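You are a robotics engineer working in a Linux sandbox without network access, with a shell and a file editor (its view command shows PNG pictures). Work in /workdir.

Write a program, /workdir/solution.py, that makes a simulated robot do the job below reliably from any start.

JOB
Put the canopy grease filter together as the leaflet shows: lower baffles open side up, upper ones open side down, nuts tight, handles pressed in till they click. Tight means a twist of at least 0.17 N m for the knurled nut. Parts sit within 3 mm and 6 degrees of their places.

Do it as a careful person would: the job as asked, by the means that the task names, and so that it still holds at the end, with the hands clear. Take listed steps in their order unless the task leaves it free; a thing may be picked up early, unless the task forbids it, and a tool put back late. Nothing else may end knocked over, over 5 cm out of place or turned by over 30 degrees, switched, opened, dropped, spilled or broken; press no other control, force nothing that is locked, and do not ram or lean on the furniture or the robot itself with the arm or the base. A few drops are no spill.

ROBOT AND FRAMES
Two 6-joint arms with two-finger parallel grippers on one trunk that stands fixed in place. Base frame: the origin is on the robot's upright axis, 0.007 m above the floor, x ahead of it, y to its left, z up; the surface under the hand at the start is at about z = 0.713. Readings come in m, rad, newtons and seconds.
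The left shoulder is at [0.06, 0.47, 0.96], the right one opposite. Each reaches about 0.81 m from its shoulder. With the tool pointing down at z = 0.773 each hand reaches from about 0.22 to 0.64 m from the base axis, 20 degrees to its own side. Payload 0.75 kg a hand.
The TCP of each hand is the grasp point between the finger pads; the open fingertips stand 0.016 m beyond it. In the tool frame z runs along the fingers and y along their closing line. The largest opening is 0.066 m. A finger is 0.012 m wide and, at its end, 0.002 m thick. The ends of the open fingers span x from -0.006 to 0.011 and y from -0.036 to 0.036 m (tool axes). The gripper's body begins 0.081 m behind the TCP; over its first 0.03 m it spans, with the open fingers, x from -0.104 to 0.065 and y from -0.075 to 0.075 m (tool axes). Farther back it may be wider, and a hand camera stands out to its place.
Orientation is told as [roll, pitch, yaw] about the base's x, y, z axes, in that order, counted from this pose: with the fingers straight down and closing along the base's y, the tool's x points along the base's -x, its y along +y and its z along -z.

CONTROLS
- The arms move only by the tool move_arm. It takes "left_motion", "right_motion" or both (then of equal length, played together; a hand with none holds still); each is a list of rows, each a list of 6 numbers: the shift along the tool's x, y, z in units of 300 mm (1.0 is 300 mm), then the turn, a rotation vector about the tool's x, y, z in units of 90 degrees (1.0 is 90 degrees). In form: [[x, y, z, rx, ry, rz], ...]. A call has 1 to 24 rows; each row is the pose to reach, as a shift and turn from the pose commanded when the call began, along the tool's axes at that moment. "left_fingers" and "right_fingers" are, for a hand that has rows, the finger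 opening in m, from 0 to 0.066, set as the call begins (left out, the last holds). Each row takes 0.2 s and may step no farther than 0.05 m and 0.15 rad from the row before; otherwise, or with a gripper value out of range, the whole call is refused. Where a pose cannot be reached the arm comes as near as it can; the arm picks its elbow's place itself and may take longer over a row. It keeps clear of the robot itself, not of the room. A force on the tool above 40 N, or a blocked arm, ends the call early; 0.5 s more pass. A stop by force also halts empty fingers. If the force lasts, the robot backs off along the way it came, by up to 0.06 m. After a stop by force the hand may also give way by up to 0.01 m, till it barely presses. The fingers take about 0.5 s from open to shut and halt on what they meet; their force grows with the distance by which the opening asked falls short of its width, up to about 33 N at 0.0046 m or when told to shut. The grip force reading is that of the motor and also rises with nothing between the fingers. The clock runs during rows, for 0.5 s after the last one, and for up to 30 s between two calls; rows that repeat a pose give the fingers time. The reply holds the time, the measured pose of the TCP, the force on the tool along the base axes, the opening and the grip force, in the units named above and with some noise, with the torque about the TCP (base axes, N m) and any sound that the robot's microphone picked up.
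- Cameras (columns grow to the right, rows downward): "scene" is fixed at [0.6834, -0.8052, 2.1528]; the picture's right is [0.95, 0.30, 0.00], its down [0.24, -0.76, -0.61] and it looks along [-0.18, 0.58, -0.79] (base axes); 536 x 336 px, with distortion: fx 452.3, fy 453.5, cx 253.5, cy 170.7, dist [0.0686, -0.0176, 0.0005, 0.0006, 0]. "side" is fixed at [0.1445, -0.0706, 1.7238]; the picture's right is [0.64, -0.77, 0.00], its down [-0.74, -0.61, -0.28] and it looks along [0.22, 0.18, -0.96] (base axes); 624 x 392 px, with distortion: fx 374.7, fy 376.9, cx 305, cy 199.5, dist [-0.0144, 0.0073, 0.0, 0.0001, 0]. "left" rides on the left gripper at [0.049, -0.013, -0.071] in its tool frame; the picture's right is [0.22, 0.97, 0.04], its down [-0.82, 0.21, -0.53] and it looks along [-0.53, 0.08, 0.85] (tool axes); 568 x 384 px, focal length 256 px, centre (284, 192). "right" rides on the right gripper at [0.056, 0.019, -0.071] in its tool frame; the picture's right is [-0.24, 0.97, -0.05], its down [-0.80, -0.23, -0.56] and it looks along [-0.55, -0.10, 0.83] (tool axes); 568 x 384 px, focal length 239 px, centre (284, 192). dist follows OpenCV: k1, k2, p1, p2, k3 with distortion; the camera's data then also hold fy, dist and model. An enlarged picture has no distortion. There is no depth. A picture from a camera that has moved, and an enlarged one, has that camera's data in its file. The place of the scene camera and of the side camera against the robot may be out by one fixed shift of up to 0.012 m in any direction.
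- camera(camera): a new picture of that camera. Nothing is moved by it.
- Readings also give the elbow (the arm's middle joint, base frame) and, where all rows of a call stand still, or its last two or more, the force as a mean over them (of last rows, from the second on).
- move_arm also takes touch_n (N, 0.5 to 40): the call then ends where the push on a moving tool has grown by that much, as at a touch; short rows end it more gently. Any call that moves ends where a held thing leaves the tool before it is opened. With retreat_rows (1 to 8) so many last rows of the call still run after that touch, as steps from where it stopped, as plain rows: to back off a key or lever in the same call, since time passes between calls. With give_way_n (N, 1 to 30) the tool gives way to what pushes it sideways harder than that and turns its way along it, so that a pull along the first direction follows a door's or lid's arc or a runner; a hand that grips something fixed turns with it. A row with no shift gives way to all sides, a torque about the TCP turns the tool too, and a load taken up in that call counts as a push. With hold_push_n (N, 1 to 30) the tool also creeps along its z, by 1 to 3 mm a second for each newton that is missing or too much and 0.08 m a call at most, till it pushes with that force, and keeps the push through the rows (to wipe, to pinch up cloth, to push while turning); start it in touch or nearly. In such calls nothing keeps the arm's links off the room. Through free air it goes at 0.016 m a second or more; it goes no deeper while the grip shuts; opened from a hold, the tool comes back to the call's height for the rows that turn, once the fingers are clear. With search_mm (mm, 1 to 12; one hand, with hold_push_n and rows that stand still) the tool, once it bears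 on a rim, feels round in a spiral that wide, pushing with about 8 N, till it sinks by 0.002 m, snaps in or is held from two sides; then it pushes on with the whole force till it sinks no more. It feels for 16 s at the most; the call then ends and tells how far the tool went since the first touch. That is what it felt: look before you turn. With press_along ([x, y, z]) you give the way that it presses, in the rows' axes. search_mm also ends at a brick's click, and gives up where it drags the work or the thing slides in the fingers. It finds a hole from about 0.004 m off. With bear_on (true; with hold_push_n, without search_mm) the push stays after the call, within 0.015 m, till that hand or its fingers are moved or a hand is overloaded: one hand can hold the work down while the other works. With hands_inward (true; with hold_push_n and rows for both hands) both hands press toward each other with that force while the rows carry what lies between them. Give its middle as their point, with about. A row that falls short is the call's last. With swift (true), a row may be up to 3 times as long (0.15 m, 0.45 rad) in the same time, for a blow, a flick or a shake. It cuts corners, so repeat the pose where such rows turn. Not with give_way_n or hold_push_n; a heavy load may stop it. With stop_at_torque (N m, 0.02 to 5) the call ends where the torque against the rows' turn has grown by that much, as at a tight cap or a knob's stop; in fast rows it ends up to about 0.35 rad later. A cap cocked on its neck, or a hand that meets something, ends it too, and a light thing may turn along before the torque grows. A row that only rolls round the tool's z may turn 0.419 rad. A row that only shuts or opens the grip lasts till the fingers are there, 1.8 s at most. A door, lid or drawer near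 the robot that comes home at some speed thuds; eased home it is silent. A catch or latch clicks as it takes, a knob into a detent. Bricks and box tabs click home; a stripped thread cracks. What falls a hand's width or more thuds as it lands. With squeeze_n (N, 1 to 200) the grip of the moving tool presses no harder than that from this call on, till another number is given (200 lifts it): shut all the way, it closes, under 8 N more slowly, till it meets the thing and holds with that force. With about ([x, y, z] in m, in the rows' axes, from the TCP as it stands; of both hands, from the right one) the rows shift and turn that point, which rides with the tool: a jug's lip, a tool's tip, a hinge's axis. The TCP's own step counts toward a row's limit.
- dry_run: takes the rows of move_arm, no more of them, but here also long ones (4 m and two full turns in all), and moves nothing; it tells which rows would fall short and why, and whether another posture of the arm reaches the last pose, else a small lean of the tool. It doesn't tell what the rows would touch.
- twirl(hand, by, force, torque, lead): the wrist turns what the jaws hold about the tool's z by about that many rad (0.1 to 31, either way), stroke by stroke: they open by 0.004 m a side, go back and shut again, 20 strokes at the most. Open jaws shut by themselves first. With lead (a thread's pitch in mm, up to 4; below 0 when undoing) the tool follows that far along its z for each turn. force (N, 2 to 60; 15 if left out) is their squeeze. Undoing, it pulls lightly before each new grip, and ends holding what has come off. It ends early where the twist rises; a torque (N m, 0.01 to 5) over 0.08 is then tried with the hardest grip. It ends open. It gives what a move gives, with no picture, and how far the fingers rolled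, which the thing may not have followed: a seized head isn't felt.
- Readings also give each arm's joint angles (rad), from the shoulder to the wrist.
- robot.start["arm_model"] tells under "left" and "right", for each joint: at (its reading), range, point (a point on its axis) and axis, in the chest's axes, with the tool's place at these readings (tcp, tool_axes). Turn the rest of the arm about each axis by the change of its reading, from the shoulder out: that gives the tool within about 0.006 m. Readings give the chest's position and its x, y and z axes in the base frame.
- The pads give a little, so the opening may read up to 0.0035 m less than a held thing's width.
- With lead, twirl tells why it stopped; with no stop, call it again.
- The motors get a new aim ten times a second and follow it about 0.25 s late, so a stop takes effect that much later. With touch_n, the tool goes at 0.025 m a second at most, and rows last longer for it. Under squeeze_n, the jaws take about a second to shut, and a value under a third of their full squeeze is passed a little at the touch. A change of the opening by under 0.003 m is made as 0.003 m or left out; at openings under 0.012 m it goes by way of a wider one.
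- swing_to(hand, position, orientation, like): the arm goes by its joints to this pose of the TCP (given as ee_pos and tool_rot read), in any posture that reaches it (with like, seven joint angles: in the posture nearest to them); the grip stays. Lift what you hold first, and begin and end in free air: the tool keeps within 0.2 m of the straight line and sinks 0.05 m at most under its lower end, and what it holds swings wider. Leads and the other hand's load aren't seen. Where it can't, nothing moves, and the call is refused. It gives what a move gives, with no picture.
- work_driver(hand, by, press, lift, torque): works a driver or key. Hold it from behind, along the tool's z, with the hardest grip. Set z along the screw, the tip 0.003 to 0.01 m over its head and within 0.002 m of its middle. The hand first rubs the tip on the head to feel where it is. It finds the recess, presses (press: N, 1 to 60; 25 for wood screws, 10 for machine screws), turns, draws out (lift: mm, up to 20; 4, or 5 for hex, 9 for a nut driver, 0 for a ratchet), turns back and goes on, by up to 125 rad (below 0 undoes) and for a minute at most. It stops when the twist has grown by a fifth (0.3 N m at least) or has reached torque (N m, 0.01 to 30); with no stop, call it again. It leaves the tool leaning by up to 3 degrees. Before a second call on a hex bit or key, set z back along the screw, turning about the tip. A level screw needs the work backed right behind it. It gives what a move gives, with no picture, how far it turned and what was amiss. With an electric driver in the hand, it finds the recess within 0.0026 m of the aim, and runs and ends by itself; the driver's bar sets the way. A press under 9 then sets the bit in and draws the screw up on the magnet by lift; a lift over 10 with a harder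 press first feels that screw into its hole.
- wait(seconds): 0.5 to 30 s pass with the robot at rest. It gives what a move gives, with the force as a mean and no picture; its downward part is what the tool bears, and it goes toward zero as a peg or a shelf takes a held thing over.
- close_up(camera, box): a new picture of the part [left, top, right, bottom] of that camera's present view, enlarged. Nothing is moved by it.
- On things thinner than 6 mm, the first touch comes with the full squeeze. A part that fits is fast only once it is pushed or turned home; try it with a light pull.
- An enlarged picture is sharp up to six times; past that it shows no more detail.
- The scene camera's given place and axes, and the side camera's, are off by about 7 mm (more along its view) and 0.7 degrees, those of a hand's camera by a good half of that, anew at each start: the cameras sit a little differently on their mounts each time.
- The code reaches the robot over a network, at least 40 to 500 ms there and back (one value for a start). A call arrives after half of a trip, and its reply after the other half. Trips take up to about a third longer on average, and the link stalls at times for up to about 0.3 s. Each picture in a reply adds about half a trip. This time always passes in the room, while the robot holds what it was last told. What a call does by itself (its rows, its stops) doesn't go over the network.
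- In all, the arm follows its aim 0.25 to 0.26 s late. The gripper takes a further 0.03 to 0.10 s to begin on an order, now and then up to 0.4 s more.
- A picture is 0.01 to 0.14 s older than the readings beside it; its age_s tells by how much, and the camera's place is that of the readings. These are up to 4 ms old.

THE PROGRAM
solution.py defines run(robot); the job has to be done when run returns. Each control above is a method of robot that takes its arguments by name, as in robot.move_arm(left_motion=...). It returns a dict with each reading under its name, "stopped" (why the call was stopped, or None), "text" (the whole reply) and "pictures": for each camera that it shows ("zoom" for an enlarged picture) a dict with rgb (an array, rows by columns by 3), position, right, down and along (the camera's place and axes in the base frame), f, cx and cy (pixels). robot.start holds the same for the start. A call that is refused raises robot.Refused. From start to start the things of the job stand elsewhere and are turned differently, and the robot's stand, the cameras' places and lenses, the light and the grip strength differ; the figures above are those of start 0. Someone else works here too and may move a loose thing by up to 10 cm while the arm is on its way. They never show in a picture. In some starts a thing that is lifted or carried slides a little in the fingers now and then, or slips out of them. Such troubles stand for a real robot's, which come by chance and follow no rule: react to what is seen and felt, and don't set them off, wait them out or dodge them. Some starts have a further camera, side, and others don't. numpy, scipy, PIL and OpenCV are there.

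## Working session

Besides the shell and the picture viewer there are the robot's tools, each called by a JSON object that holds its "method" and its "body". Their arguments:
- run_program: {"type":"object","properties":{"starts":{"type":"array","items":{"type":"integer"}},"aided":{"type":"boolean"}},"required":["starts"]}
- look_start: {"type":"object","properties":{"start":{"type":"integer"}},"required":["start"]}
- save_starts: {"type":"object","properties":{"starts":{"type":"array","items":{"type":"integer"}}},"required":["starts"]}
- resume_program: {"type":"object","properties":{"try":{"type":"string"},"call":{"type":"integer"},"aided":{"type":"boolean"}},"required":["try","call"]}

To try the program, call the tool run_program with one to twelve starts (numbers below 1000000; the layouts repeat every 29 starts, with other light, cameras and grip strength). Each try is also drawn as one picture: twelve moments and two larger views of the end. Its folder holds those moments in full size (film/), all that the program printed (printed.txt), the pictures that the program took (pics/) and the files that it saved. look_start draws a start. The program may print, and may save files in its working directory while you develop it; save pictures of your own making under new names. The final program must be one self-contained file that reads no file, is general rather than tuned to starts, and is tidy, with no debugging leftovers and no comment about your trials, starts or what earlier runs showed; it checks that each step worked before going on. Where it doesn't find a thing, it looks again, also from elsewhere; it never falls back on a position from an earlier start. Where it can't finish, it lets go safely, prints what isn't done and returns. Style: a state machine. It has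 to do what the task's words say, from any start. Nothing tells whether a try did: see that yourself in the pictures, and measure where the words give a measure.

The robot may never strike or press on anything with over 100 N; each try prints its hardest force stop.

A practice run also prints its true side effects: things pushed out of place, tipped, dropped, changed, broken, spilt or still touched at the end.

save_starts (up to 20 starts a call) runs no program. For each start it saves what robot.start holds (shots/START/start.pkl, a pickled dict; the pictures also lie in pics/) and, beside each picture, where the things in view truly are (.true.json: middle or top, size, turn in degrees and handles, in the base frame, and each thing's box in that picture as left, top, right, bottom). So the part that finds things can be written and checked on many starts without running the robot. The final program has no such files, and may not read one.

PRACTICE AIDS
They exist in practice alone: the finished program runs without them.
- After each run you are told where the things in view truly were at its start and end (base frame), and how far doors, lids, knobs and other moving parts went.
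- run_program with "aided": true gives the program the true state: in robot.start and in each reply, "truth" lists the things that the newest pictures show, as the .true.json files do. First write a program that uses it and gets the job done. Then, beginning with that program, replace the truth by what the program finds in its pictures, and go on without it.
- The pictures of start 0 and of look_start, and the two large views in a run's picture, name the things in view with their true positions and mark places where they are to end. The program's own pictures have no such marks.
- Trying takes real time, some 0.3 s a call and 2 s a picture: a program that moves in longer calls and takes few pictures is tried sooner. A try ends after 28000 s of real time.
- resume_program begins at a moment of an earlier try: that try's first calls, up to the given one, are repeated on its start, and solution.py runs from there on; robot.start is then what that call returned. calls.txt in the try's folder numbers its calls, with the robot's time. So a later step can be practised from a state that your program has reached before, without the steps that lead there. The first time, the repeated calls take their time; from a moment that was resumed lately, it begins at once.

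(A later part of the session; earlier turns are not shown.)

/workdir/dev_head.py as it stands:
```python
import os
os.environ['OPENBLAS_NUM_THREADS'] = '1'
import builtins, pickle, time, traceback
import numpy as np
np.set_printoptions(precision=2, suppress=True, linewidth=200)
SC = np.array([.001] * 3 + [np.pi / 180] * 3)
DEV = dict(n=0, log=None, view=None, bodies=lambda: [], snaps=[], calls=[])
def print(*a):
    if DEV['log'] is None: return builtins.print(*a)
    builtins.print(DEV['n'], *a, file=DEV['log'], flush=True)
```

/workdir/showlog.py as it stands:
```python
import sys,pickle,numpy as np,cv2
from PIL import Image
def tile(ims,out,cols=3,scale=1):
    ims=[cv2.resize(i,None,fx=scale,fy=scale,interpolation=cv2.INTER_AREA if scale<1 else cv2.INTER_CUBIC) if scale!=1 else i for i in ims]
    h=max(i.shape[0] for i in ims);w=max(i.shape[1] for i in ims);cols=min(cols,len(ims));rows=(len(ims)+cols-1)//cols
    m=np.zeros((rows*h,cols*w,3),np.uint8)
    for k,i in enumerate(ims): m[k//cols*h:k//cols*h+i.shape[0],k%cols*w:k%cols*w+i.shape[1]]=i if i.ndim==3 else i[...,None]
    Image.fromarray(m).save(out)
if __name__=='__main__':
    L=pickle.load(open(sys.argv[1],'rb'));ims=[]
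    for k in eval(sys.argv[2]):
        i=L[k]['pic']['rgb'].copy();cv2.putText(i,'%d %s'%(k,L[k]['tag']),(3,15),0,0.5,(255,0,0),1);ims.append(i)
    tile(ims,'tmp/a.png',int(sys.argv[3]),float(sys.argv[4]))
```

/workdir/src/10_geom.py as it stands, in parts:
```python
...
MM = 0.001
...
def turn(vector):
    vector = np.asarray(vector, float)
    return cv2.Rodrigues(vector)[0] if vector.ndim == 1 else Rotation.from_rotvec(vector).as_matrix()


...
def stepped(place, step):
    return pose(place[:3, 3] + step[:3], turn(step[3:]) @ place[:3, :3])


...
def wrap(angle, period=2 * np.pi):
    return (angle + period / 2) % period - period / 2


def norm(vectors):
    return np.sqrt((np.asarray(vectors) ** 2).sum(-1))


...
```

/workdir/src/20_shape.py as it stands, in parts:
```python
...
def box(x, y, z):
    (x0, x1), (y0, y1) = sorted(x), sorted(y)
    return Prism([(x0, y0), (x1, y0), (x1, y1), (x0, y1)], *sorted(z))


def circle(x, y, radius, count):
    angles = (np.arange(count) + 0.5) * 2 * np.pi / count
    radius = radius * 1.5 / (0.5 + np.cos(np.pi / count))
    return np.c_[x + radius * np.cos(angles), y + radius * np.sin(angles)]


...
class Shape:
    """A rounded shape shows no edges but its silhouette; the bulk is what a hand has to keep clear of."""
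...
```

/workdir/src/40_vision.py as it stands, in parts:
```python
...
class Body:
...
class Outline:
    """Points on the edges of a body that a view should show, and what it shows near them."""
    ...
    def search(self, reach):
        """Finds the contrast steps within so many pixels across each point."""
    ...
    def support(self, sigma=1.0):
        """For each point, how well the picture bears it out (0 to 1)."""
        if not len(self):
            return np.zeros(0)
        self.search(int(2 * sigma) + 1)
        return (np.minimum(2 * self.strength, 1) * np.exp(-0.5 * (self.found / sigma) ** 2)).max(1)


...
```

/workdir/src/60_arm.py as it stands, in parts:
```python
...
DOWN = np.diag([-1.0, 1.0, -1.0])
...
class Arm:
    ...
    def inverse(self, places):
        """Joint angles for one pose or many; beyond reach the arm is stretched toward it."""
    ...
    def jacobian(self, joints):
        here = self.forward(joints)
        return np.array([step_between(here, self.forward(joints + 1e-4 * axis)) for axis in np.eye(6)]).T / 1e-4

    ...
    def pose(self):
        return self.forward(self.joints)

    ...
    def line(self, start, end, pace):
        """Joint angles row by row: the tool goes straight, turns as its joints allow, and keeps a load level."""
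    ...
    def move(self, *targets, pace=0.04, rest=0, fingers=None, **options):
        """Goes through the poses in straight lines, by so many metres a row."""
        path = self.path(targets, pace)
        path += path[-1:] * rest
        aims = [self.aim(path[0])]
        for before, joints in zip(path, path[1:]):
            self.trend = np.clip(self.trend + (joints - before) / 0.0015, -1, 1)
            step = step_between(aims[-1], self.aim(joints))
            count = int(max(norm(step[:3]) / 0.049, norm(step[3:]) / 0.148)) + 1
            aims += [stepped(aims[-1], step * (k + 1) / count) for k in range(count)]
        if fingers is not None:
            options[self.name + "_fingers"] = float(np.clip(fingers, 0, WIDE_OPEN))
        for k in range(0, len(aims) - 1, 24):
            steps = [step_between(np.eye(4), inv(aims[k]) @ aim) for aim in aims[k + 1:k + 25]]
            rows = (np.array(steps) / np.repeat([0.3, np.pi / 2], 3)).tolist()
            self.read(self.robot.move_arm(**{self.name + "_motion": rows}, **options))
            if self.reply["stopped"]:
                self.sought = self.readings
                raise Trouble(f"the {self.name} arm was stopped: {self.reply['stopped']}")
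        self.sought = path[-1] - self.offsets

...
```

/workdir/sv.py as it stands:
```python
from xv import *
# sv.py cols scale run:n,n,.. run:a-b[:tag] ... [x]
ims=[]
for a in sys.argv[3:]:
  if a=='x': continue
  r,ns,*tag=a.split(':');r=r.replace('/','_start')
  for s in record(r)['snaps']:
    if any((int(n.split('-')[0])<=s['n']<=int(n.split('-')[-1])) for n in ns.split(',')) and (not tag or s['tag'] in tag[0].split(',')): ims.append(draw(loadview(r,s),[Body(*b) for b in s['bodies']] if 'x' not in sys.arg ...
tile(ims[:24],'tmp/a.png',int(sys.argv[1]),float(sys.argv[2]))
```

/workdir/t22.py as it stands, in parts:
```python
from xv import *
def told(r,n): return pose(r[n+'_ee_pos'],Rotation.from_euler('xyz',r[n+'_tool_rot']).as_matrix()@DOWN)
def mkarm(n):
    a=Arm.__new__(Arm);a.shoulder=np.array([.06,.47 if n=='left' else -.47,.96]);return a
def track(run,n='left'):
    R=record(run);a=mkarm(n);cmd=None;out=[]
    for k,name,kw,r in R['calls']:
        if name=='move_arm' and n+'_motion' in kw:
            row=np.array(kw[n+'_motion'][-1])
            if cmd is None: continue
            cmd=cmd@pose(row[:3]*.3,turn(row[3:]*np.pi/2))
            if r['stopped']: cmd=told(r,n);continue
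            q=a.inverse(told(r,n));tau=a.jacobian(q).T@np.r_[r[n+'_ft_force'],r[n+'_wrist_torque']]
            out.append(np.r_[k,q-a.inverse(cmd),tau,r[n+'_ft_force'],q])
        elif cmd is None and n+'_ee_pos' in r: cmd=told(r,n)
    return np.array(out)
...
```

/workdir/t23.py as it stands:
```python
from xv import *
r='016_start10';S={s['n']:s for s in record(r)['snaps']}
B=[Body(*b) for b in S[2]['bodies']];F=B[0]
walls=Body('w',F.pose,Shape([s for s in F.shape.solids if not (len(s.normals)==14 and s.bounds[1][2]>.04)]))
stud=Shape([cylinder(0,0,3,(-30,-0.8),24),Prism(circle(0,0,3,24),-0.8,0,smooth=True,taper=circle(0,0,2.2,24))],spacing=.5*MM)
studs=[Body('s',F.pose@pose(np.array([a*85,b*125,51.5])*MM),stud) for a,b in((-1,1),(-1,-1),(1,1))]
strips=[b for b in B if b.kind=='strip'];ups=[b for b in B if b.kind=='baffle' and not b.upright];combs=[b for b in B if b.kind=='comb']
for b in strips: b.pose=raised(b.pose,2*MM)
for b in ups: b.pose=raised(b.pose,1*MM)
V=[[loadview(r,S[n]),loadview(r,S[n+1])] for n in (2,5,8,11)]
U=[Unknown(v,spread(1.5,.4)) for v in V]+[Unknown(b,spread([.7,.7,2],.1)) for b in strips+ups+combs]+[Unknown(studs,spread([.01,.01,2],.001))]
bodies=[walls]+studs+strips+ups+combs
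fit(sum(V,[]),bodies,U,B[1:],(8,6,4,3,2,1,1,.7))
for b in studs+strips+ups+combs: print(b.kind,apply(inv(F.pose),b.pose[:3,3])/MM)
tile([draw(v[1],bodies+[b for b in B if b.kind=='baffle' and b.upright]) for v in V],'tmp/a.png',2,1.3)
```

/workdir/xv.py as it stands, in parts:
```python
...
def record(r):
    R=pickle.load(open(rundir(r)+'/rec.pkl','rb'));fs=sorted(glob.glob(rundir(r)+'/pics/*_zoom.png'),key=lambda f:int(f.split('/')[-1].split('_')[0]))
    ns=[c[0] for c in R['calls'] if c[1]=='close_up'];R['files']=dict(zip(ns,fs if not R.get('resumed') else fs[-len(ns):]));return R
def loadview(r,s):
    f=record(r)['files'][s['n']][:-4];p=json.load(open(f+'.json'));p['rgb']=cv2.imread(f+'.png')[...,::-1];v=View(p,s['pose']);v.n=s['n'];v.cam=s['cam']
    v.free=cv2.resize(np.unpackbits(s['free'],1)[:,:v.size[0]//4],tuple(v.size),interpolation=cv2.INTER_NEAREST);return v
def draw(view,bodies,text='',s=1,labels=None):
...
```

```bash
cd /workdir && tail -n +11 runs/018_start10/log.txt | cut -c1-150; python sv.py 4 0.6 018/10:20-80:tw x
```

```text
22  tip [-86.32 125.23  54.15] F [-2.0, -1.2, -2.5] T [-0.03, 0.14, 0.03] w 0.0222 32.9 roll -1.96
22 (7, array([1.31, 0.09])) [-86.29 124.8   52.01]
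24 1 tip [-85.65 124.98  53.96] F [-6.0, 0.5, 7.4] T [0.03, 0.25, 0.04] w 0.0222 33.2 roll -1.96
25 -1 tip [-85.55 124.99  53.96] F [-3.7, -0.9, 9.4] T [0.11, 0.35, 0.02] w 0.0222 33.0 roll -1.96
26 roll 2.9 tip [-85.49 126.08  53.15] F [-3.5, -0.3, 17.1] T [0.08, 0.39, 0.07] w 0.0222 33.0 roll 0.89
27 roll 2.0 tip [-84.9  125.64  52.86] F [-4.3, -0.6, 7.8] T [-0.06, 0.15, 0.0] w 0.0222 33.2 roll 2.85
29 open tip [-84.63 125.48  52.76] F [2.1, -1.2, 0.5] T [0.11, 0.18, -0.02] w 0.0342 0.0 roll 2.85
30 roll -2.9 tip [-85.35 126.33  50.04] F [-3.1, 1.9, 2.1] T [-0.09, -0.17, -0.03] w 0.0342 0.1 roll 0.03
31 roll -2.9 tip [-85.41 126.76  50.04] F [-0.8, 0.1, 2.1] T [0.04, 0.1, 0.04] w 0.0342 0.0 roll -2.84
32 shut tip [-85.49 126.52  49.94] F [-2.2, -0.8, 2.3] T [0.15, 0.04, 0.0] w 0.0224 33.4 roll -2.84
33 roll 2.9 tip [-84.46 125.94  49.74] F [-5.2, 0.0, 0.5] T [-0.19, -0.2, -0.01] w 0.0224 32.9 roll -0.0
34 roll 2.9 tip [-85.52 126.51  49.33] F [-2.1, -0.8, 0.2] T [-0.14, 0.06, 0.05] w 0.0224 32.4 roll 2.85
36 open tip [-85.39 127.07  49.33] F [-0.2, 0.1, 1.4] T [0.03, 0.14, 0.07] w 0.0342 0.1 roll 2.85
37 roll -2.9 tip [-85.09 127.42  49.23] F [0.1, 1.0, 2.0] T [-0.06, -0.04, 0.04] w 0.0342 0.2 roll 0.01
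38 roll -2.9 tip [-85.31 127.3   49.23] F [-1.0, 0.2, 1.1] T [-0.06, 0.01, 0.02] w 0.0342 0.1 roll -2.83
39 shut tip [-85.4  127.29  49.23] F [0.8, -0.7, 1.3] T [-0.02, 0.18, 0.01] w 0.0226 33.2 roll -2.84
40 roll 2.9 tip [-84.27 126.26  49.05] F [1.8, -1.5, 0.0] T [0.06, 0.07, 0.02] w 0.0224 32.8 roll 0.0
41 roll 2.8 tip [-85.71 126.38  48.53] F [-1.0, 0.2, 0.3] T [-0.24, 0.17, 0.06] w 0.0224 33.4 roll 2.84
43 open tip [-85.58 126.94  48.53] F [0.6, -0.8, 2.1] T [0.04, 0.13, 0.05] w 0.0344 0.0 roll 2.85
44 roll -2.9 tip [-85.45 126.92  48.43] F [-0.8, -0.2, 1.1] T [-0.04, 0.0, 0.03] w 0.0344 0.2 roll 0.02
45 roll -2.9 tip [-85.59 127.64  48.72] F [0.0, 0.6, 0.4] T [-0.1, -0.13, 0.04] w 0.0344 0.0 roll -2.83
46 shut tip [-85.55 127.46  48.73] F [1.3, 0.1, 1.6] T [-0.13, 0.04, -0.01] w 0.0226 33.4 roll -2.84
47 roll 2.9 tip [-84.8  126.18  48.34] F [-4.6, -0.9, -0.8] T [-0.25, -0.19, -0.04] w 0.0226 33.4 roll -0.01
48 roll 2.9 tip [-86.08 126.85  47.93] F [-0.1, -0.1, 0.6] T [-0.23, 0.1, 0.07] w 0.0226 32.7 roll 2.84
50 open tip [-85.85 127.33  47.92] F [-2.4, 2.0, 0.4] T [-0.08, -0.11, 0.06] w 0.0336 0.1 roll 2.85
51 roll -2.9 tip [-86.3  127.35  47.92] F [0.0, -0.4, 0.1] T [0.15, 0.21, -0.06] w 0.0336 0.2 roll 0.02
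52 roll -2.9 tip [-85.71 127.83  47.82] F [-1.6, 1.3, -0.4] T [-0.14, -0.15, 0.04] w 0.0336 0.0 roll -2.83
53 shut tip [-85.81 127.86  47.82] F [-0.3, 1.1, 1.0] T [-0.1, 0.04, 0.05] w 0.0228 33.2 roll -2.84
54 roll 2.9 tip [-85.89 126.45  47.73] F [0.7, -1.6, 0.5] T [-0.09, 0.17, 0.08] w 0.0228 33.6 roll -0.01
55 roll 2.9 tip [-85.85 127.92  47.22] F [-2.5, 1.8, 0.4] T [-0.21, -0.25, 0.03] w 0.0228 33.4 roll 2.85
57 open tip [-85.85 127.97  47.21] F [-0.8, 0.5, 0.3] T [-0.08, -0.04, 0.04] w 0.0338 0.1 roll 2.85
58 roll -2.9 tip [-86.66 127.59  47.31] F [1.4, -1.7, 1.6] T [0.08, 0.16, -0.03] w 0.0338 0.1 roll 0.03
59 roll -2.9 tip [-85.81 127.1   47.22] F [1.4, -0.6, -0.2] T [0.15, 0.19, -0.01] w 0.0338 0.0 roll -2.82
60 shut tip [-85.53 127.45  47.23] F [-2.4, 0.8, 0.1] T [-0.13, -0.1, 0.0] w 0.0228 32.8 roll -2.84
61 roll 2.9 tip [-85.75 126.68  47.13] F [1.8, -2.2, -0.4] T [-0.12, 0.07, 0.06] w 0.0228 33.0 roll -0.01
62 roll 2.9 tip [-86.24 126.96  46.82] F [1.6, -3.0, -0.6] T [-0.14, 0.07, 0.05] w 0.0228 32.9 roll 2.84
64 open tip [-86.19 127.51  46.82] F [-1.6, 1.2, -0.2] T [-0.11, -0.19, 0.03] w 0.0338 0.1 roll 2.85
65 roll -2.9 tip [-86.76 127.49  46.71] F [-2.5, 0.8, -0.2] T [-0.1, -0.16, 0.01] w 0.0338 0.1 roll 0.02
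66 roll -2.9 tip [-86.82 128.01  46.71] F [0.4, -0.3, -0.6] T [0.01, -0.05, -0.04] w 0.0338 0.1 roll -2.82
67 shut tip [-86.83 128.01  46.71] F [0.0, -0.3, -0.3] T [0.02, 0.05, -0.06] w 0.0226 33.2 roll -2.84
68 roll 2.9 tip [-86.86 126.27  46.82] F [-1.5, -0.7, 0.1] T [-0.19, -0.03, 0.13] w 0.0226 33.1 roll -0.01
69   < move_arm stopped in row 8 (left hand): the torque grew by the amount asked; the commanded pose is now the measured one []
69 roll 2.9 tip [-85.3  129.34  46.61] F [1.9, 1.9, -0.1] T [-0.09, -0.13, -0.17] w 0.0224 33.4 roll 2.27
71 roll 0.0 tip [-85.53 129.41  46.61] F [0.6, 0.9, -0.3] T [-0.11, -0.31, 0.12] w 0.0222 33.5 roll 2.28
72 roll 0.0 tip [-85.83 129.13  46.71] F [-0.3, 1.4, 0.5] T [-0.12, -0.3, 0.16] w 0.0222 33.2 roll 2.32
73 roll 0.0 tip [-85.8  129.07  46.71] F [-0.6, 1.6, -0.2] T [-0.17, -0.2, 0.31] w 0.0222 33.5 roll 2.34
75 open tip [-85.86 128.17  46.91] F [1.1, 0.4, -0.7] T [-0.13, -0.15, 0.07] w 0.0342 0.1 roll 2.36
```

View /workdir/tmp/a.png

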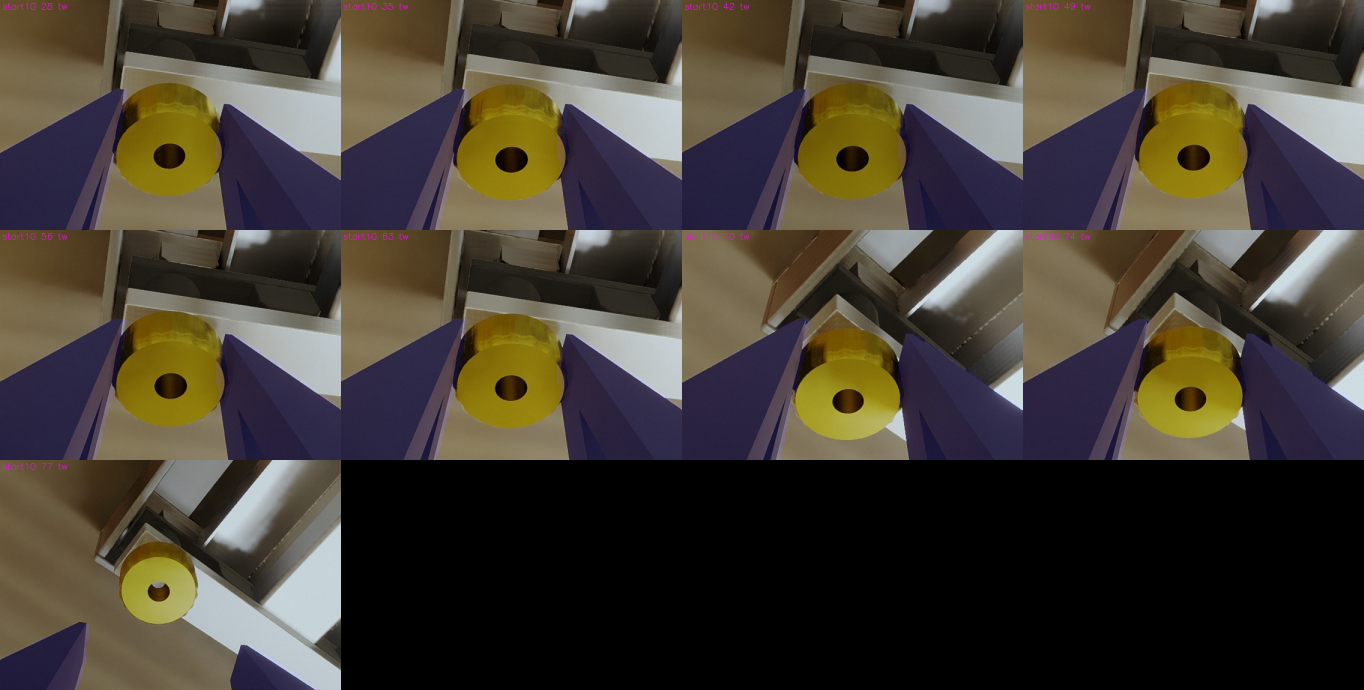

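```bash
cd /workdir && cat t22.py; cat > t24.py <<'E'
from xv import *
r=sys.argv[1];a,b=int(sys.argv[2]),int(sys.argv[3]);name='left'
C=record(r)['calls']
arm=Arm.__new__(Arm);arm.shoulder=np.array([.06,.47,.96])
def P(x): return pose(x[name+'_ee_pos'],Rotation.from_euler('xyz',x[name+'_tool_rot']).as_matrix()@DOWN)
cmd=None
for n,f,kw,x in C:
    if f!='move_arm' or name+'_motion' not in kw: continue
    if cmd is None: cmd=P(x);continue
    row=np.array(kw[name+'_motion'][-1])*np.repeat([.3,np.pi/2],3);c0=cmd;cmd=cmd@stepped(np.eye(4),row)
    if x['stopped']: cmd=P(x)
    q=arm.inverse(P(x));tau=-arm.jacobian(q).T@np.r_[x[name+'_ft_force'],x[name+'_wrist_torque']]
    if a<=n<=b: print(n,len(kw[name+'_motion']),kw.get(name+'_fingers','')and round(kw[name+'_fingers']*1000),'dz%.0f'%((cmd-c0)[2,3]/MM),'sh%.2f'%q[1],'e',((cmd-P(x))[:3,3]/MM).round(1),(wrap(arm.inverse(cmd)-q)*1000).round(0).astype(int),'tau',tau.round(1),(x['stopped'] or '')[:30],[l[:60] for l in x['text'].split('\n') if not l.startswith(('left_','right_','chest','t:','stopped'))] or '')
E
python t24.py 018_start10 1 45
```

```text
from xv import *
def told(r,n): return pose(r[n+'_ee_pos'],Rotation.from_euler('xyz',r[n+'_tool_rot']).as_matrix()@DOWN)
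def mkarm(n):
    a=Arm.__new__(Arm);a.shoulder=np.array([.06,.47 if n=='left' else -.47,.96]);return a
def track(run,n='left'):
    R=record(run);a=mkarm(n);cmd=None;out=[]
    for k,name,kw,r in R['calls']:
        if name=='move_arm' and n+'_motion' in kw:
            row=np.array(kw[n+'_motion'][-1])
            if cmd is None: continue
            cmd=cmd@pose(row[:3]*.3,turn(row[3:]*np.pi/2))
            if r['stopped']: cmd=told(r,n);continue
            q=a.inverse(told(r,n));tau=a.jacobian(q).T@np.r_[r[n+'_ft_force'],r[n+'_wrist_torque']]
            out.append(np.r_[k,q-a.inverse(cmd),tau,r[n+'_ft_force'],q])
        elif cmd is None and n+'_ee_pos' in r: cmd=told(r,n)
    return np.array(out)
if __name__=='__main__':
  for run in ('015_start10','015_start3','015_start5'):
    o=track(run);o=o[o[:,0]<340]
    print(run,'K',np.array([np.polyfit(o[:,1+j],o[:,7+j],1)[0] for j in range(6)]),'corr',np.array([np.corrcoef(o[:,1+j],o[:,7+j])[0,1] for j in range(6)]),'maxF',np.percentile(norm(o[:,13:16]),[50,90,99]))
    for r in o[np.argsort(-norm(o[:,13:16]))[:4]]: print(int(r[0]),r[1:7]*1e3,r[7:13],r[13:16],r[18].round(2))
3 4 34 dz-29 sh1.03 e [-2.8  1.  -5.6] [ 0  5 10  0 -5 -1] tau [0.2 1.6 1.4 0.  0.5 0. ]  ["left joints allow a turn about the tool's z of: [2.793, -3.1"]
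4 4  dz-14 sh1.06 e [-1.8  0.5 -4.4] [ 0  6  4 -2 -4  1] tau [0.2 0.9 0.7 0.1 0.2 0.1]  ["left joints allow a turn about the tool's z of: [2.793, -3.1"]
5 1 0.0 dz0 sh1.06 e [-1.8  0.5 -4.3] [ 0  5  4 -2 -4  1] tau [ 0.1  0.7 -1.4  0.1 -1.7 -0. ]  ["left joints allow a turn about the tool's z of: [2.793, -3.1"]
6 4  dz51 sh1.02 e [ 5.7 -1.4 22.1] [  1 -40   3  -1   4   1] tau [ 0.1  0.4  3.   0.1  2.8 -0. ]  ["left joints allow a turn about the tool's z of: [2.793, -3.1"]
9 19  dz34 sh0.26 e [ 1.1 -2.1  6.1] [ -3 -19   1  -3   1   2] tau [-0.1 -0.1  2.4 -0.1  1.3 -0. ]  ["left joints allow a turn about the tool's z of: [4.887, -1.0"]
10 2  dz-1 sh0.26 e [ 3.2 -2.2  5.2] [ -2  -9 -10   1   7  -1] tau [-0.4 -1.6 -1.8 -0.1 -0.3  0.1]  ["left joints allow a turn about the tool's z of: [4.887, -1.0"]
11 2  dz-3 sh0.26 e [ 2.2 -1.7  2. ] [  0   0 -10  -4   8   7] tau [-0.2 -0.6 -1.  -0.  -0.4  0.1]  ["left joints allow a turn about the tool's z of: [4.887, -1.0"]
14 5  dz-28 sh0.32 e [-3.2  1.3 -4.2] [ 1 10  4 -6 -1 10] tau [-0.3  0.6  0.5 -0.1 -0.1  0. ]  ["left joints allow a turn about the tool's z of: [4.887, -1.0"]
15 2  dz-1 sh0.33 e [-4.1  1.8 -3.8] [  5   7   8 -14   0  21] tau [-0.2  2.4  2.2 -0.2  0.2 -0. ]  ["left joints allow a turn about the tool's z of: [4.887, -1.0"]
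16 2  dz5 sh0.33 e [-2.4  1.1  1.6] [  2 -10   9  -6   1  12] tau [-0.   2.2  2.3 -0.1  0.6  0. ]  ["left joints allow a turn about the tool's z of: [4.887, -1.0"]
17 2  dz4 sh0.32 e [-1.1  0.6  6. ] [  1 -21   6  -2  10   7] tau [ 0.  -0.   3.4  0.1  1.7  0. ]  ["left joints allow a turn about the tool's z of: [4.887, -1.0"]
18 2  dz-0 sh0.32 e [-1.4  0.8  5.6] [  1 -18   3  -2  17   5] tau [-0.1 -0.3  2.1 -0.1  1.5 -0. ]  ["left joints allow a turn about the tool's z of: [4.887, -1.0"]
19 2  dz-0 sh0.32 e [0.7 0.7 5.5] [  3 -16   0  -1  12   8] tau [ 0.4 -1.5 -0.1  0.3  0.7  0.1]  ["left joints allow a turn about the tool's z of: [4.887, -1.0"]
20 2  dz-0 sh0.32 e [2.5 0.9 5.4] [  6 -15  -1  -2   6  10] tau [ 0.4 -0.6  1.   0.2  0.7  0. ]  ["left joints allow a turn about the tool's z of: [4.887, -1.0"]
21 2  dz0 sh0.32 e [3.7 0.6 5.6] [  8 -14  -4  -4   4  15] tau [ 0.8 -1.  -0.9  0.4 -0.1  0. ]  ["left joints allow a turn about the tool's z of: [4.887, -1.0"]
22 2  dz-1 sh0.32 e [4.1 0.6 4.4] [  9 -10  -5  -7   2  18] tau [ 0.6 -1.2 -1.1  0.3 -0.4  0. ]  ["left joints allow a turn about the tool's z of: [4.887, -1.0"]
24 4  dz-9 sh0.32 e [-0.1  2.6 -4.1] [ 8 13 -2 -3 -1 13] tau [ 0.7  1.3 -1.3  0.4 -1.4  0. ]  ["left joints allow a turn about the tool's z of: [4.887, -1.0"]
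25 3  dz-2 sh0.32 e [-0.9  3.  -6.4] [ 8 18  1 -3 -7 12] tau [ 0.8  2.4  0.1  0.4 -1.   0. ]  ["left joints allow a turn about the tool's z of: [4.887, -1.0"]
26 8  dz0 sh0.32 e [-1.1  1.9 -5.6] [ 3 17 -2  1 -2 15] tau [ 0.5  4.9  1.5  0.3 -1.   0.1]  ["left joints allow a turn about the tool's z of: [2.094, -3.8"]
27 5  dz0 sh0.33 e [-1.6  2.4 -5.3] [ 4 16  0  1 -1 18] tau [ 0.8  1.9 -0.2  0.4 -0.8 -0. ]  ["left joints allow a turn about the tool's z of: [0.175, -5.9"]
29 2 34 dz0 sh0.33 e [-1.8  2.6 -5.2] [ 5 16 -1 -2  3 15] tau [ 0.1  0.4  0.9 -0.   0.3 -0. ]  ["left joints allow a turn about the tool's z of: [0.175, -5.9"]
30 8  dz0 sh0.33 e [-1.3  1.7 -2.5] [  3   8  -1  -1   4 -12] tau [-0.1  0.3 -1.  -0.1 -0.5 -0. ]  ["left joints allow a turn about the tool's z of: [2.967, -2.9"]
31 8  dz0 sh0.33 e [-1.3  1.3 -2.5] [ 4  8  0 -6  3  1] tau [ 0.   0.5 -0.1  0.1 -0.3  0. ]  ["left joints allow a turn about the tool's z of: [5.76, -0.17"]
32 2 0.0 dz0 sh0.33 e [-1.2  1.5 -2.4] [ 3  7  0 -1  3  1] tau [ 0.6  0.4 -0.4  0.1 -0.4  0. ]  ["left joints allow a turn about the tool's z of: [5.76, -0.17"]
33 8  dz0 sh0.34 e [-2.1  2.2 -2.2] [ 4  6  2 -3  6 19] tau [ 0.8 -0.4 -1.7  0.3 -0.7 -0. ]  ["left joints allow a turn about the tool's z of: [2.967, -2.9"]
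34 8  dz0 sh0.34 e [-1.2  1.5 -1.8] [ 2  5  1  1  3 17] tau [ 0.5 -0.2 -0.6  0.3 -0.3  0. ]  ["left joints allow a turn about the tool's z of: [0.175, -5.9"]
36 2 34 dz0 sh0.34 e [-1.4  1.  -1.8] [ 2  5  1 -4  2 14] tau [-0.1  0.3  0.   0.1 -0.2  0.1]  ["left joints allow a turn about the tool's z of: [0.175, -5.9"]
37 8  dz0 sh0.34 e [-1.7  0.7 -1.7] [ 3  5  0 -8  5  2] tau [-0.4  0.7  0.3 -0.1 -0.   0. ]  ["left joints allow a turn about the tool's z of: [2.967, -2.9"]
38 8  dz0 sh0.34 e [-1.5  0.8 -1.7] [ 2  5  1 -6  3 -1] tau [ 0.1  0.2 -0.2  0.1 -0.2  0. ]  ["left joints allow a turn about the tool's z of: [5.76, -0.17"]
39 2 0.0 dz0 sh0.34 e [-1.4  0.8 -1.7] [ 3  5  0 -7  3  8] tau [0.1 0.5 0.5 0.1 0.1 0. ]  ["left joints allow a turn about the tool's z of: [5.76, -0.17"]
40 8  dz0 sh0.34 e [-2.3  1.9 -1.5] [ 4  5  0 -4 11 14] tau [0.2 0.3 0.9 0.1 0.4 0. ]  ["left joints allow a turn about the tool's z of: [2.967, -2.9"]
41 8  dz0 sh0.34 e [-1.   1.6 -1. ] [ 3  3  0  1  6 24] tau [ 0.  -0.1 -0.4  0.3 -0.2  0.1]  ["left joints allow a turn about the tool's z of: [0.175, -5.9"]
43 2 34 dz0 sh0.34 e [-1.2  1.1 -1. ] [ 3  3  0 -4  4 15] tau [0.1 0.7 0.6 0.1 0.  0. ]  ["left joints allow a turn about the tool's z of: [0.175, -5.9"]
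44 8  dz0 sh0.34 e [-1.3  1.1 -0.9] [ 2  4 -1 -1  8 -8] tau [ 0.1  0.3 -0.1  0.1 -0.1  0. ]  ["left joints allow a turn about the tool's z of: [2.967, -2.9"]
45 8  dz0 sh0.34 e [-1.3  0.4 -1.2] [ 0  4  0 -2  3 -7] tau [-0.2  0.3  0.1 -0.   0.1  0. ]  ["left joints allow a turn about the tool's z of: [5.76, -0.17"]
```

```bash
cd /workdir && cat xplot.py; cat > t25.py <<'E'
from t22 import *
rows=[]
for run in ('015_start10','015_start3','015_start7','015_start5'):
  for n in ('left','right'):
    R=record(run);a=mkarm(n);cmd=None;last=None
    for k,name,kw,r in R['calls']:
        if name=='move_arm' and n+'_motion' in kw and cmd is not None:
            M=np.array(kw[n+'_motion']);Q=a.inverse(cmd@pose(np.r_[[[0,0,0]],M[:,:3]*.3],turn(np.r_[[[0,0,0]],M[:,3:]*np.pi/2])))
            cmd=cmd@pose(M[-1,:3]*.3,turn(M[-1,3:]*np.pi/2))
            if r['stopped'] or 'out of reach' in r['text']: break
            q=a.inverse(told(r,n))
            if last is not None: rows.append(np.r_[int(run[9:]),n=='left',k,Q[-1]-q,q-last,q,norm((told(r,n)[:3,3]-a.shoulder)[:2]),norm(r[n+'_ft_force'])])
            last=q
        elif cmd is None and n+'_ee_pos' in r: cmd=told(r,n)
D=np.array(rows);im=np.full((1000,1500,3),255,np.uint8)
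for i,s in enumerate((10,3,7,5)):
  d=D[(D[:,0]==s)&(D[:,1]==1)]
  for c,(j,xc,xs) in enumerate(((1,2,.9),(1,21,700),(2,21,700))):
    for e in (-40,-20,0,20): cv2.line(im,(c*500,i*250+80-3*e),(c*500+490,i*250+80-3*e),(220,220,220) if e else (0,0,0))
    for r in d:
      if abs(r[9+j])>.004: cv2.circle(im,(int(c*500+r[xc]*xs),int(i*250+80-3000*r[3+j])),2,(255,0,0) if r[9+j]>0 else (0,0,255),-1)
cv2.imwrite('tmp/a.png',im)
E
python t25.py
```

```text
import numpy as np,cv2
def plot(series,title='',w=300,h=200,line=False,yl=None):
    im=np.full((h,w,3),255,np.uint8);X=np.concatenate([s[0] for s in series]);Y=np.concatenate([s[1] for s in series])
    x0,x1,y0,y1=X.min(),X.max()+1e-9,Y.min(),Y.max()+1e-9
    if yl: y0,y1=yl
    f=lambda x,y:(int(8+(x-x0)/(x1-x0)*(w-16)),int(h-16-(y-y0)/(y1-y0)*(h-32)))
    cv2.line(im,f(x0,0),f(x1,0),(200,200,200));cv2.line(im,f(0,y0),f(0,y1),(200,200,200))
    for (x,y),c in zip(series,[(255,0,0),(0,150,0),(0,0,255),(0,0,0),(255,0,255),(0,180,180),(200,150,0),(120,120,120)]*3):
        P=[f(a,b) for a,b in zip(x,y)]
        for p in P: cv2.circle(im,p,2,c,-1)
        if line: cv2.polylines(im,[np.array(P)],False,c)
    cv2.putText(im,'%s y %.3g..%.3g'%(title,y0,y1),(2,11),0,.38,(0,0,0));cv2.putText(im,'x %.3g..%.3g'%(x0,x1),(2,h-3),0,.38,(0,0,0));cv2.rectangle(im,(0,0),(w-1,h-1),(0,0,0));return im
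```

View /workdir/tmp/a.png

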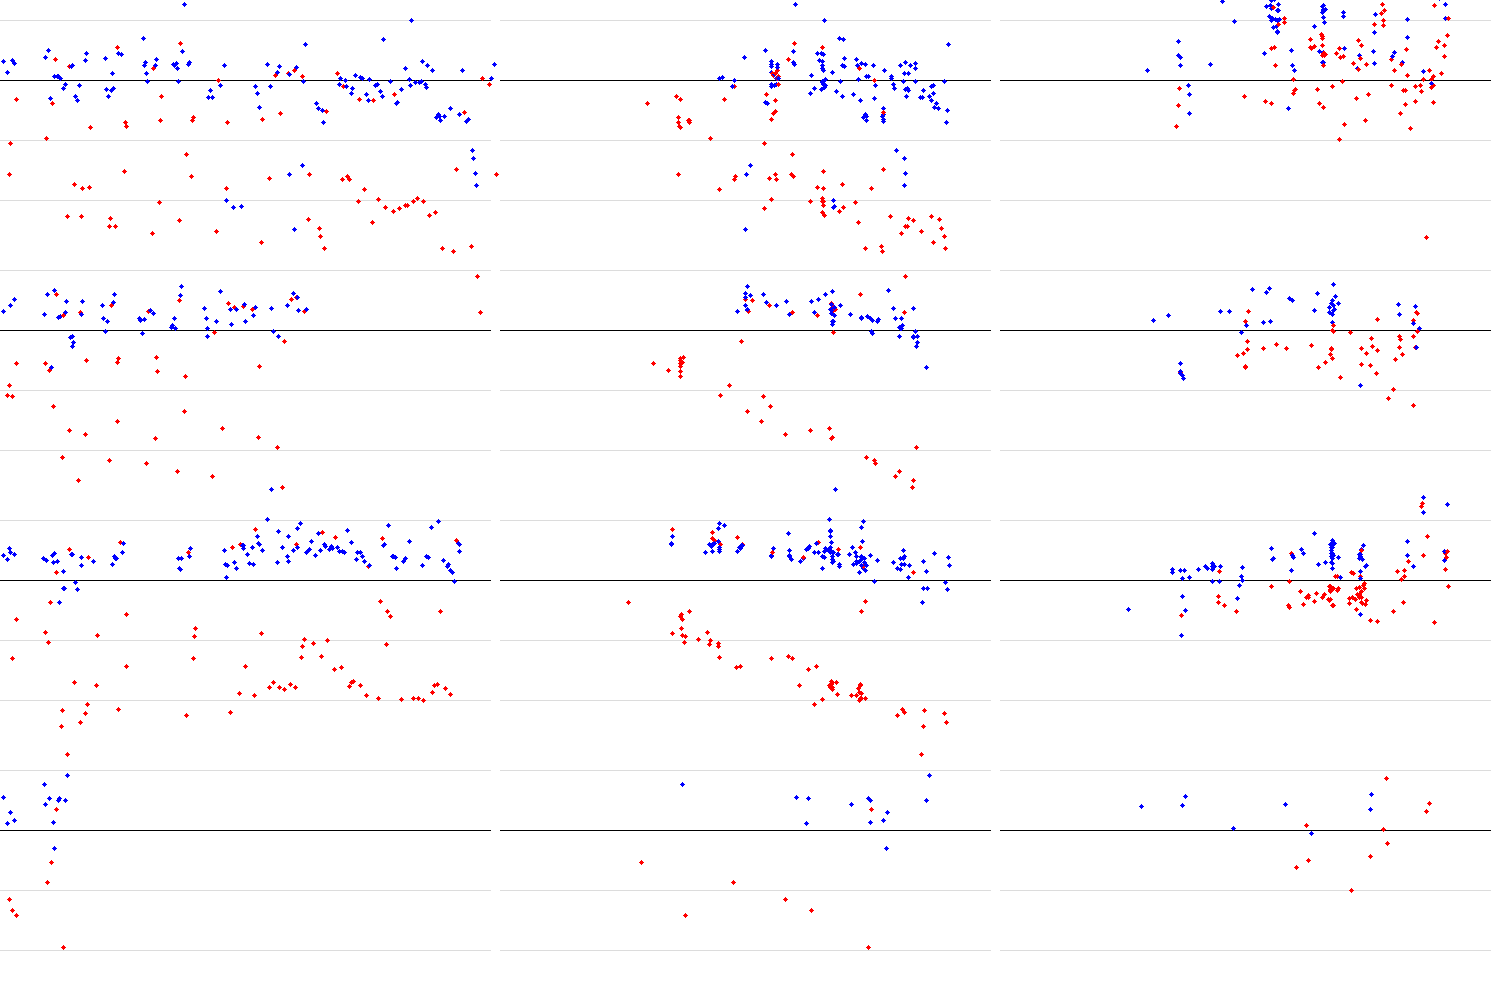

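```bash
cd /workdir && ls shots/0 pics | head; find . -name "*true*" | head -3; python - <<'E'
import glob,json
f=glob.glob('shots/0/*.json')+glob.glob('shots/0/*/*.json')
f=[x for x in f if 'true' in x];seen=set()
for x in f:
  d=json.load(open(x));d=d if isinstance(d,list) else d.get('things',d)
  for t in d:
    n=t.get('name')
    if n not in seen: seen.add(n);print(str(t)[:160])
E
```

```text
pics:

shots/0:
pics
start.pkl
```

{"method": "save_starts", "body": {"starts": [0]}}

```text
shots/0: start.pkl, 
```

```bash
cd /workdir && ls -la shots/0/pics | head -8; ls start0/pics; cat > t26.py <<'E'
from xv import *
import itertools
r='015_start10';S={s['n']:s for s in record(r)['snaps']}
ims=[]
for n,s in S.items():
    if s['tag']=='pick' and n>484 and len(ims)<2:
        v=loadview(r,s);B=[Body(*b) for b in s['bodies']];im=draw(v,B,str(n),3);ims.append(im[250:850,500:1200])
for n,s in S.items():
    if s['tag']=='pick' and 230<n<350 and len(ims)<4:
        v=loadview(r,s);B=[Body(*b) for b in s['bodies']];im=draw(v,B,str(n),3);ims.append(im[250:850,500:1200])
tile(ims,'tmp/a.png',2,1)
E
python t26.py
```

```text
total 1332
drwxr-xr-x 2 agent agent   4096 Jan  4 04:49 .
drwxr-xr-x 3 agent agent   4096 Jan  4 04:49 ..
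-rw-r--r-- 1 agent agent    199 Jan  1  1970 000_left.json
-rw-r--r-- 1 agent agent 356814 Jan  1  1970 000_left.png
-rw-r--r-- 1 agent agent    197 Jan  1  1970 000_right.json
-rw-r--r-- 1 agent agent 369310 Jan  1  1970 000_right.png
-rw-r--r-- 1 agent agent    274 Jan  1  1970 000_scene.json
000_left.json
000_left.png
000_right.json
000_right.png
000_scene.json
000_scene.png
000_side.json
000_side.png
```

View /workdir/tmp/a.png

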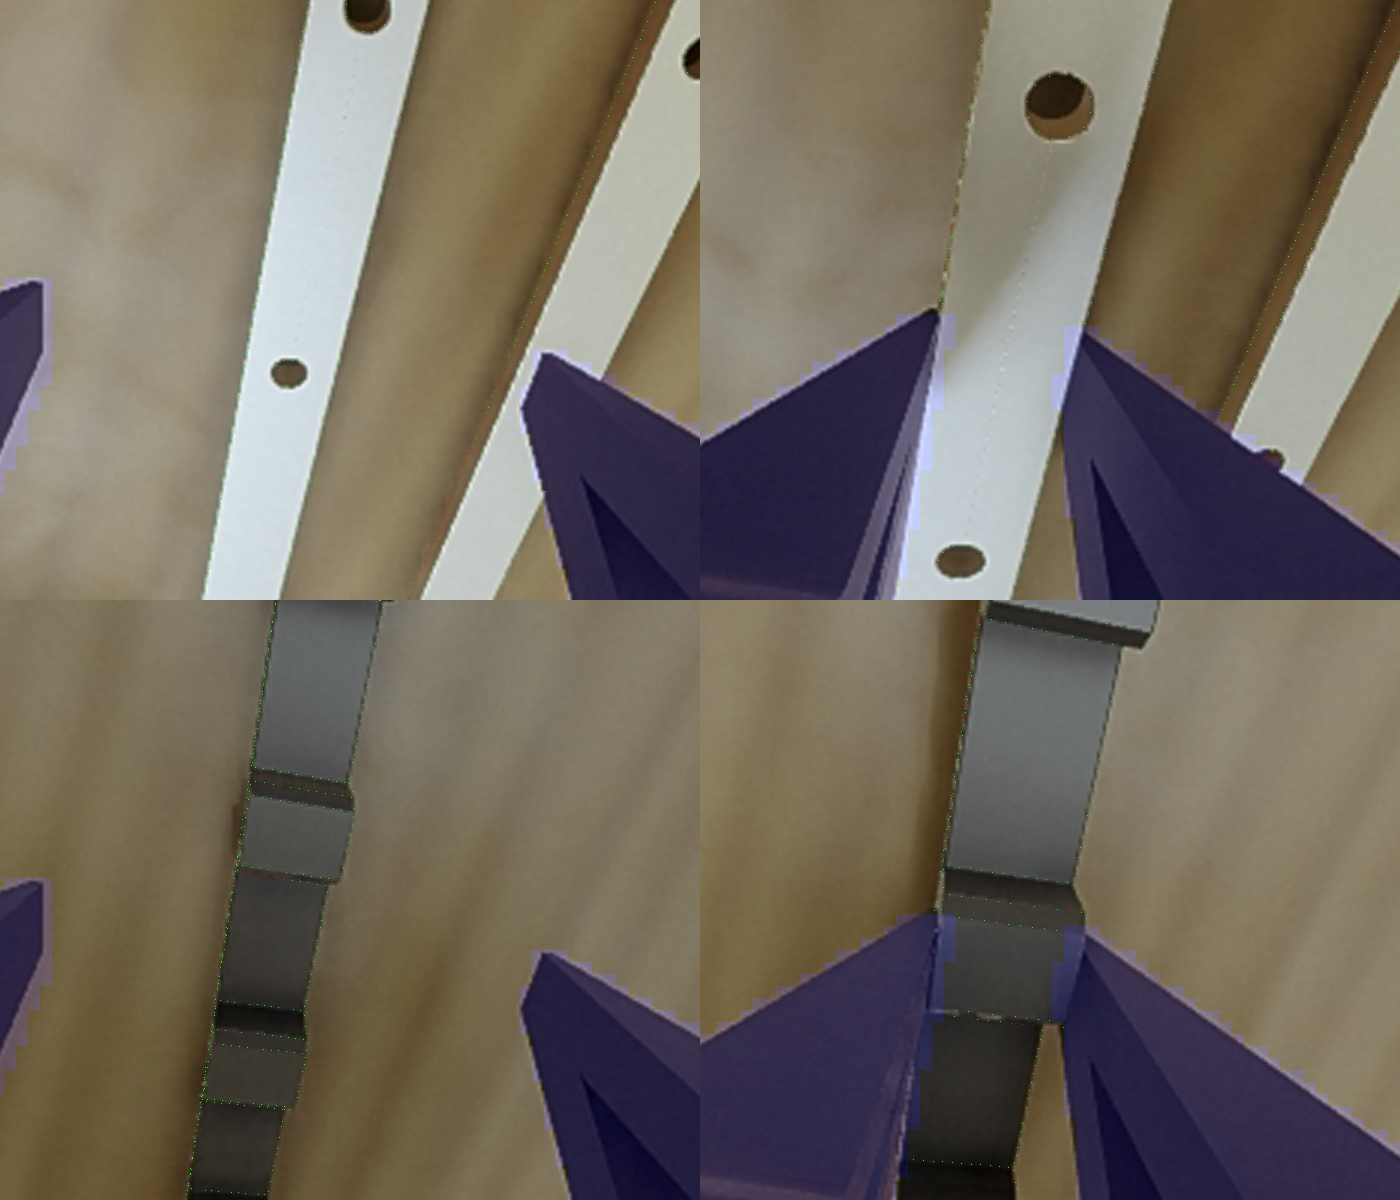

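```bash
cd /workdir && cat >> t23.py <<'E'
for th in (6,7,7.5,8,8.5):
    sh=Shape([box((-137,137),(-9,9),(6-th,6))]);o=[]
    for v in sum(V[:2],[]):
        ol=Outline(v,Body('s',strips[1].pose,sh),[walls]);m=ol.local[:,2]<(6.1-th)*MM;ol.search(12);k=ol.strength.argmax(1)
        o.append(round(ol.support(1.5)[m].mean(),2))
    print(th,o)
E
python t23.py | tail -5
```

```text
6 [np.float64(0.3), np.float64(0.0), np.float64(0.36), np.float64(0.18)]
7 [np.float64(0.52), np.float64(0.24), np.float64(0.58), np.float64(0.35)]
7.5 [np.float64(0.66), np.float64(0.83), np.float64(0.66), np.float64(0.8)]
8 [np.float64(0.75), np.float64(0.79), np.float64(0.77), np.float64(0.89)]
8.5 [np.float64(0.8), np.float64(0.5), np.float64(0.85), np.float64(0.46)]
```

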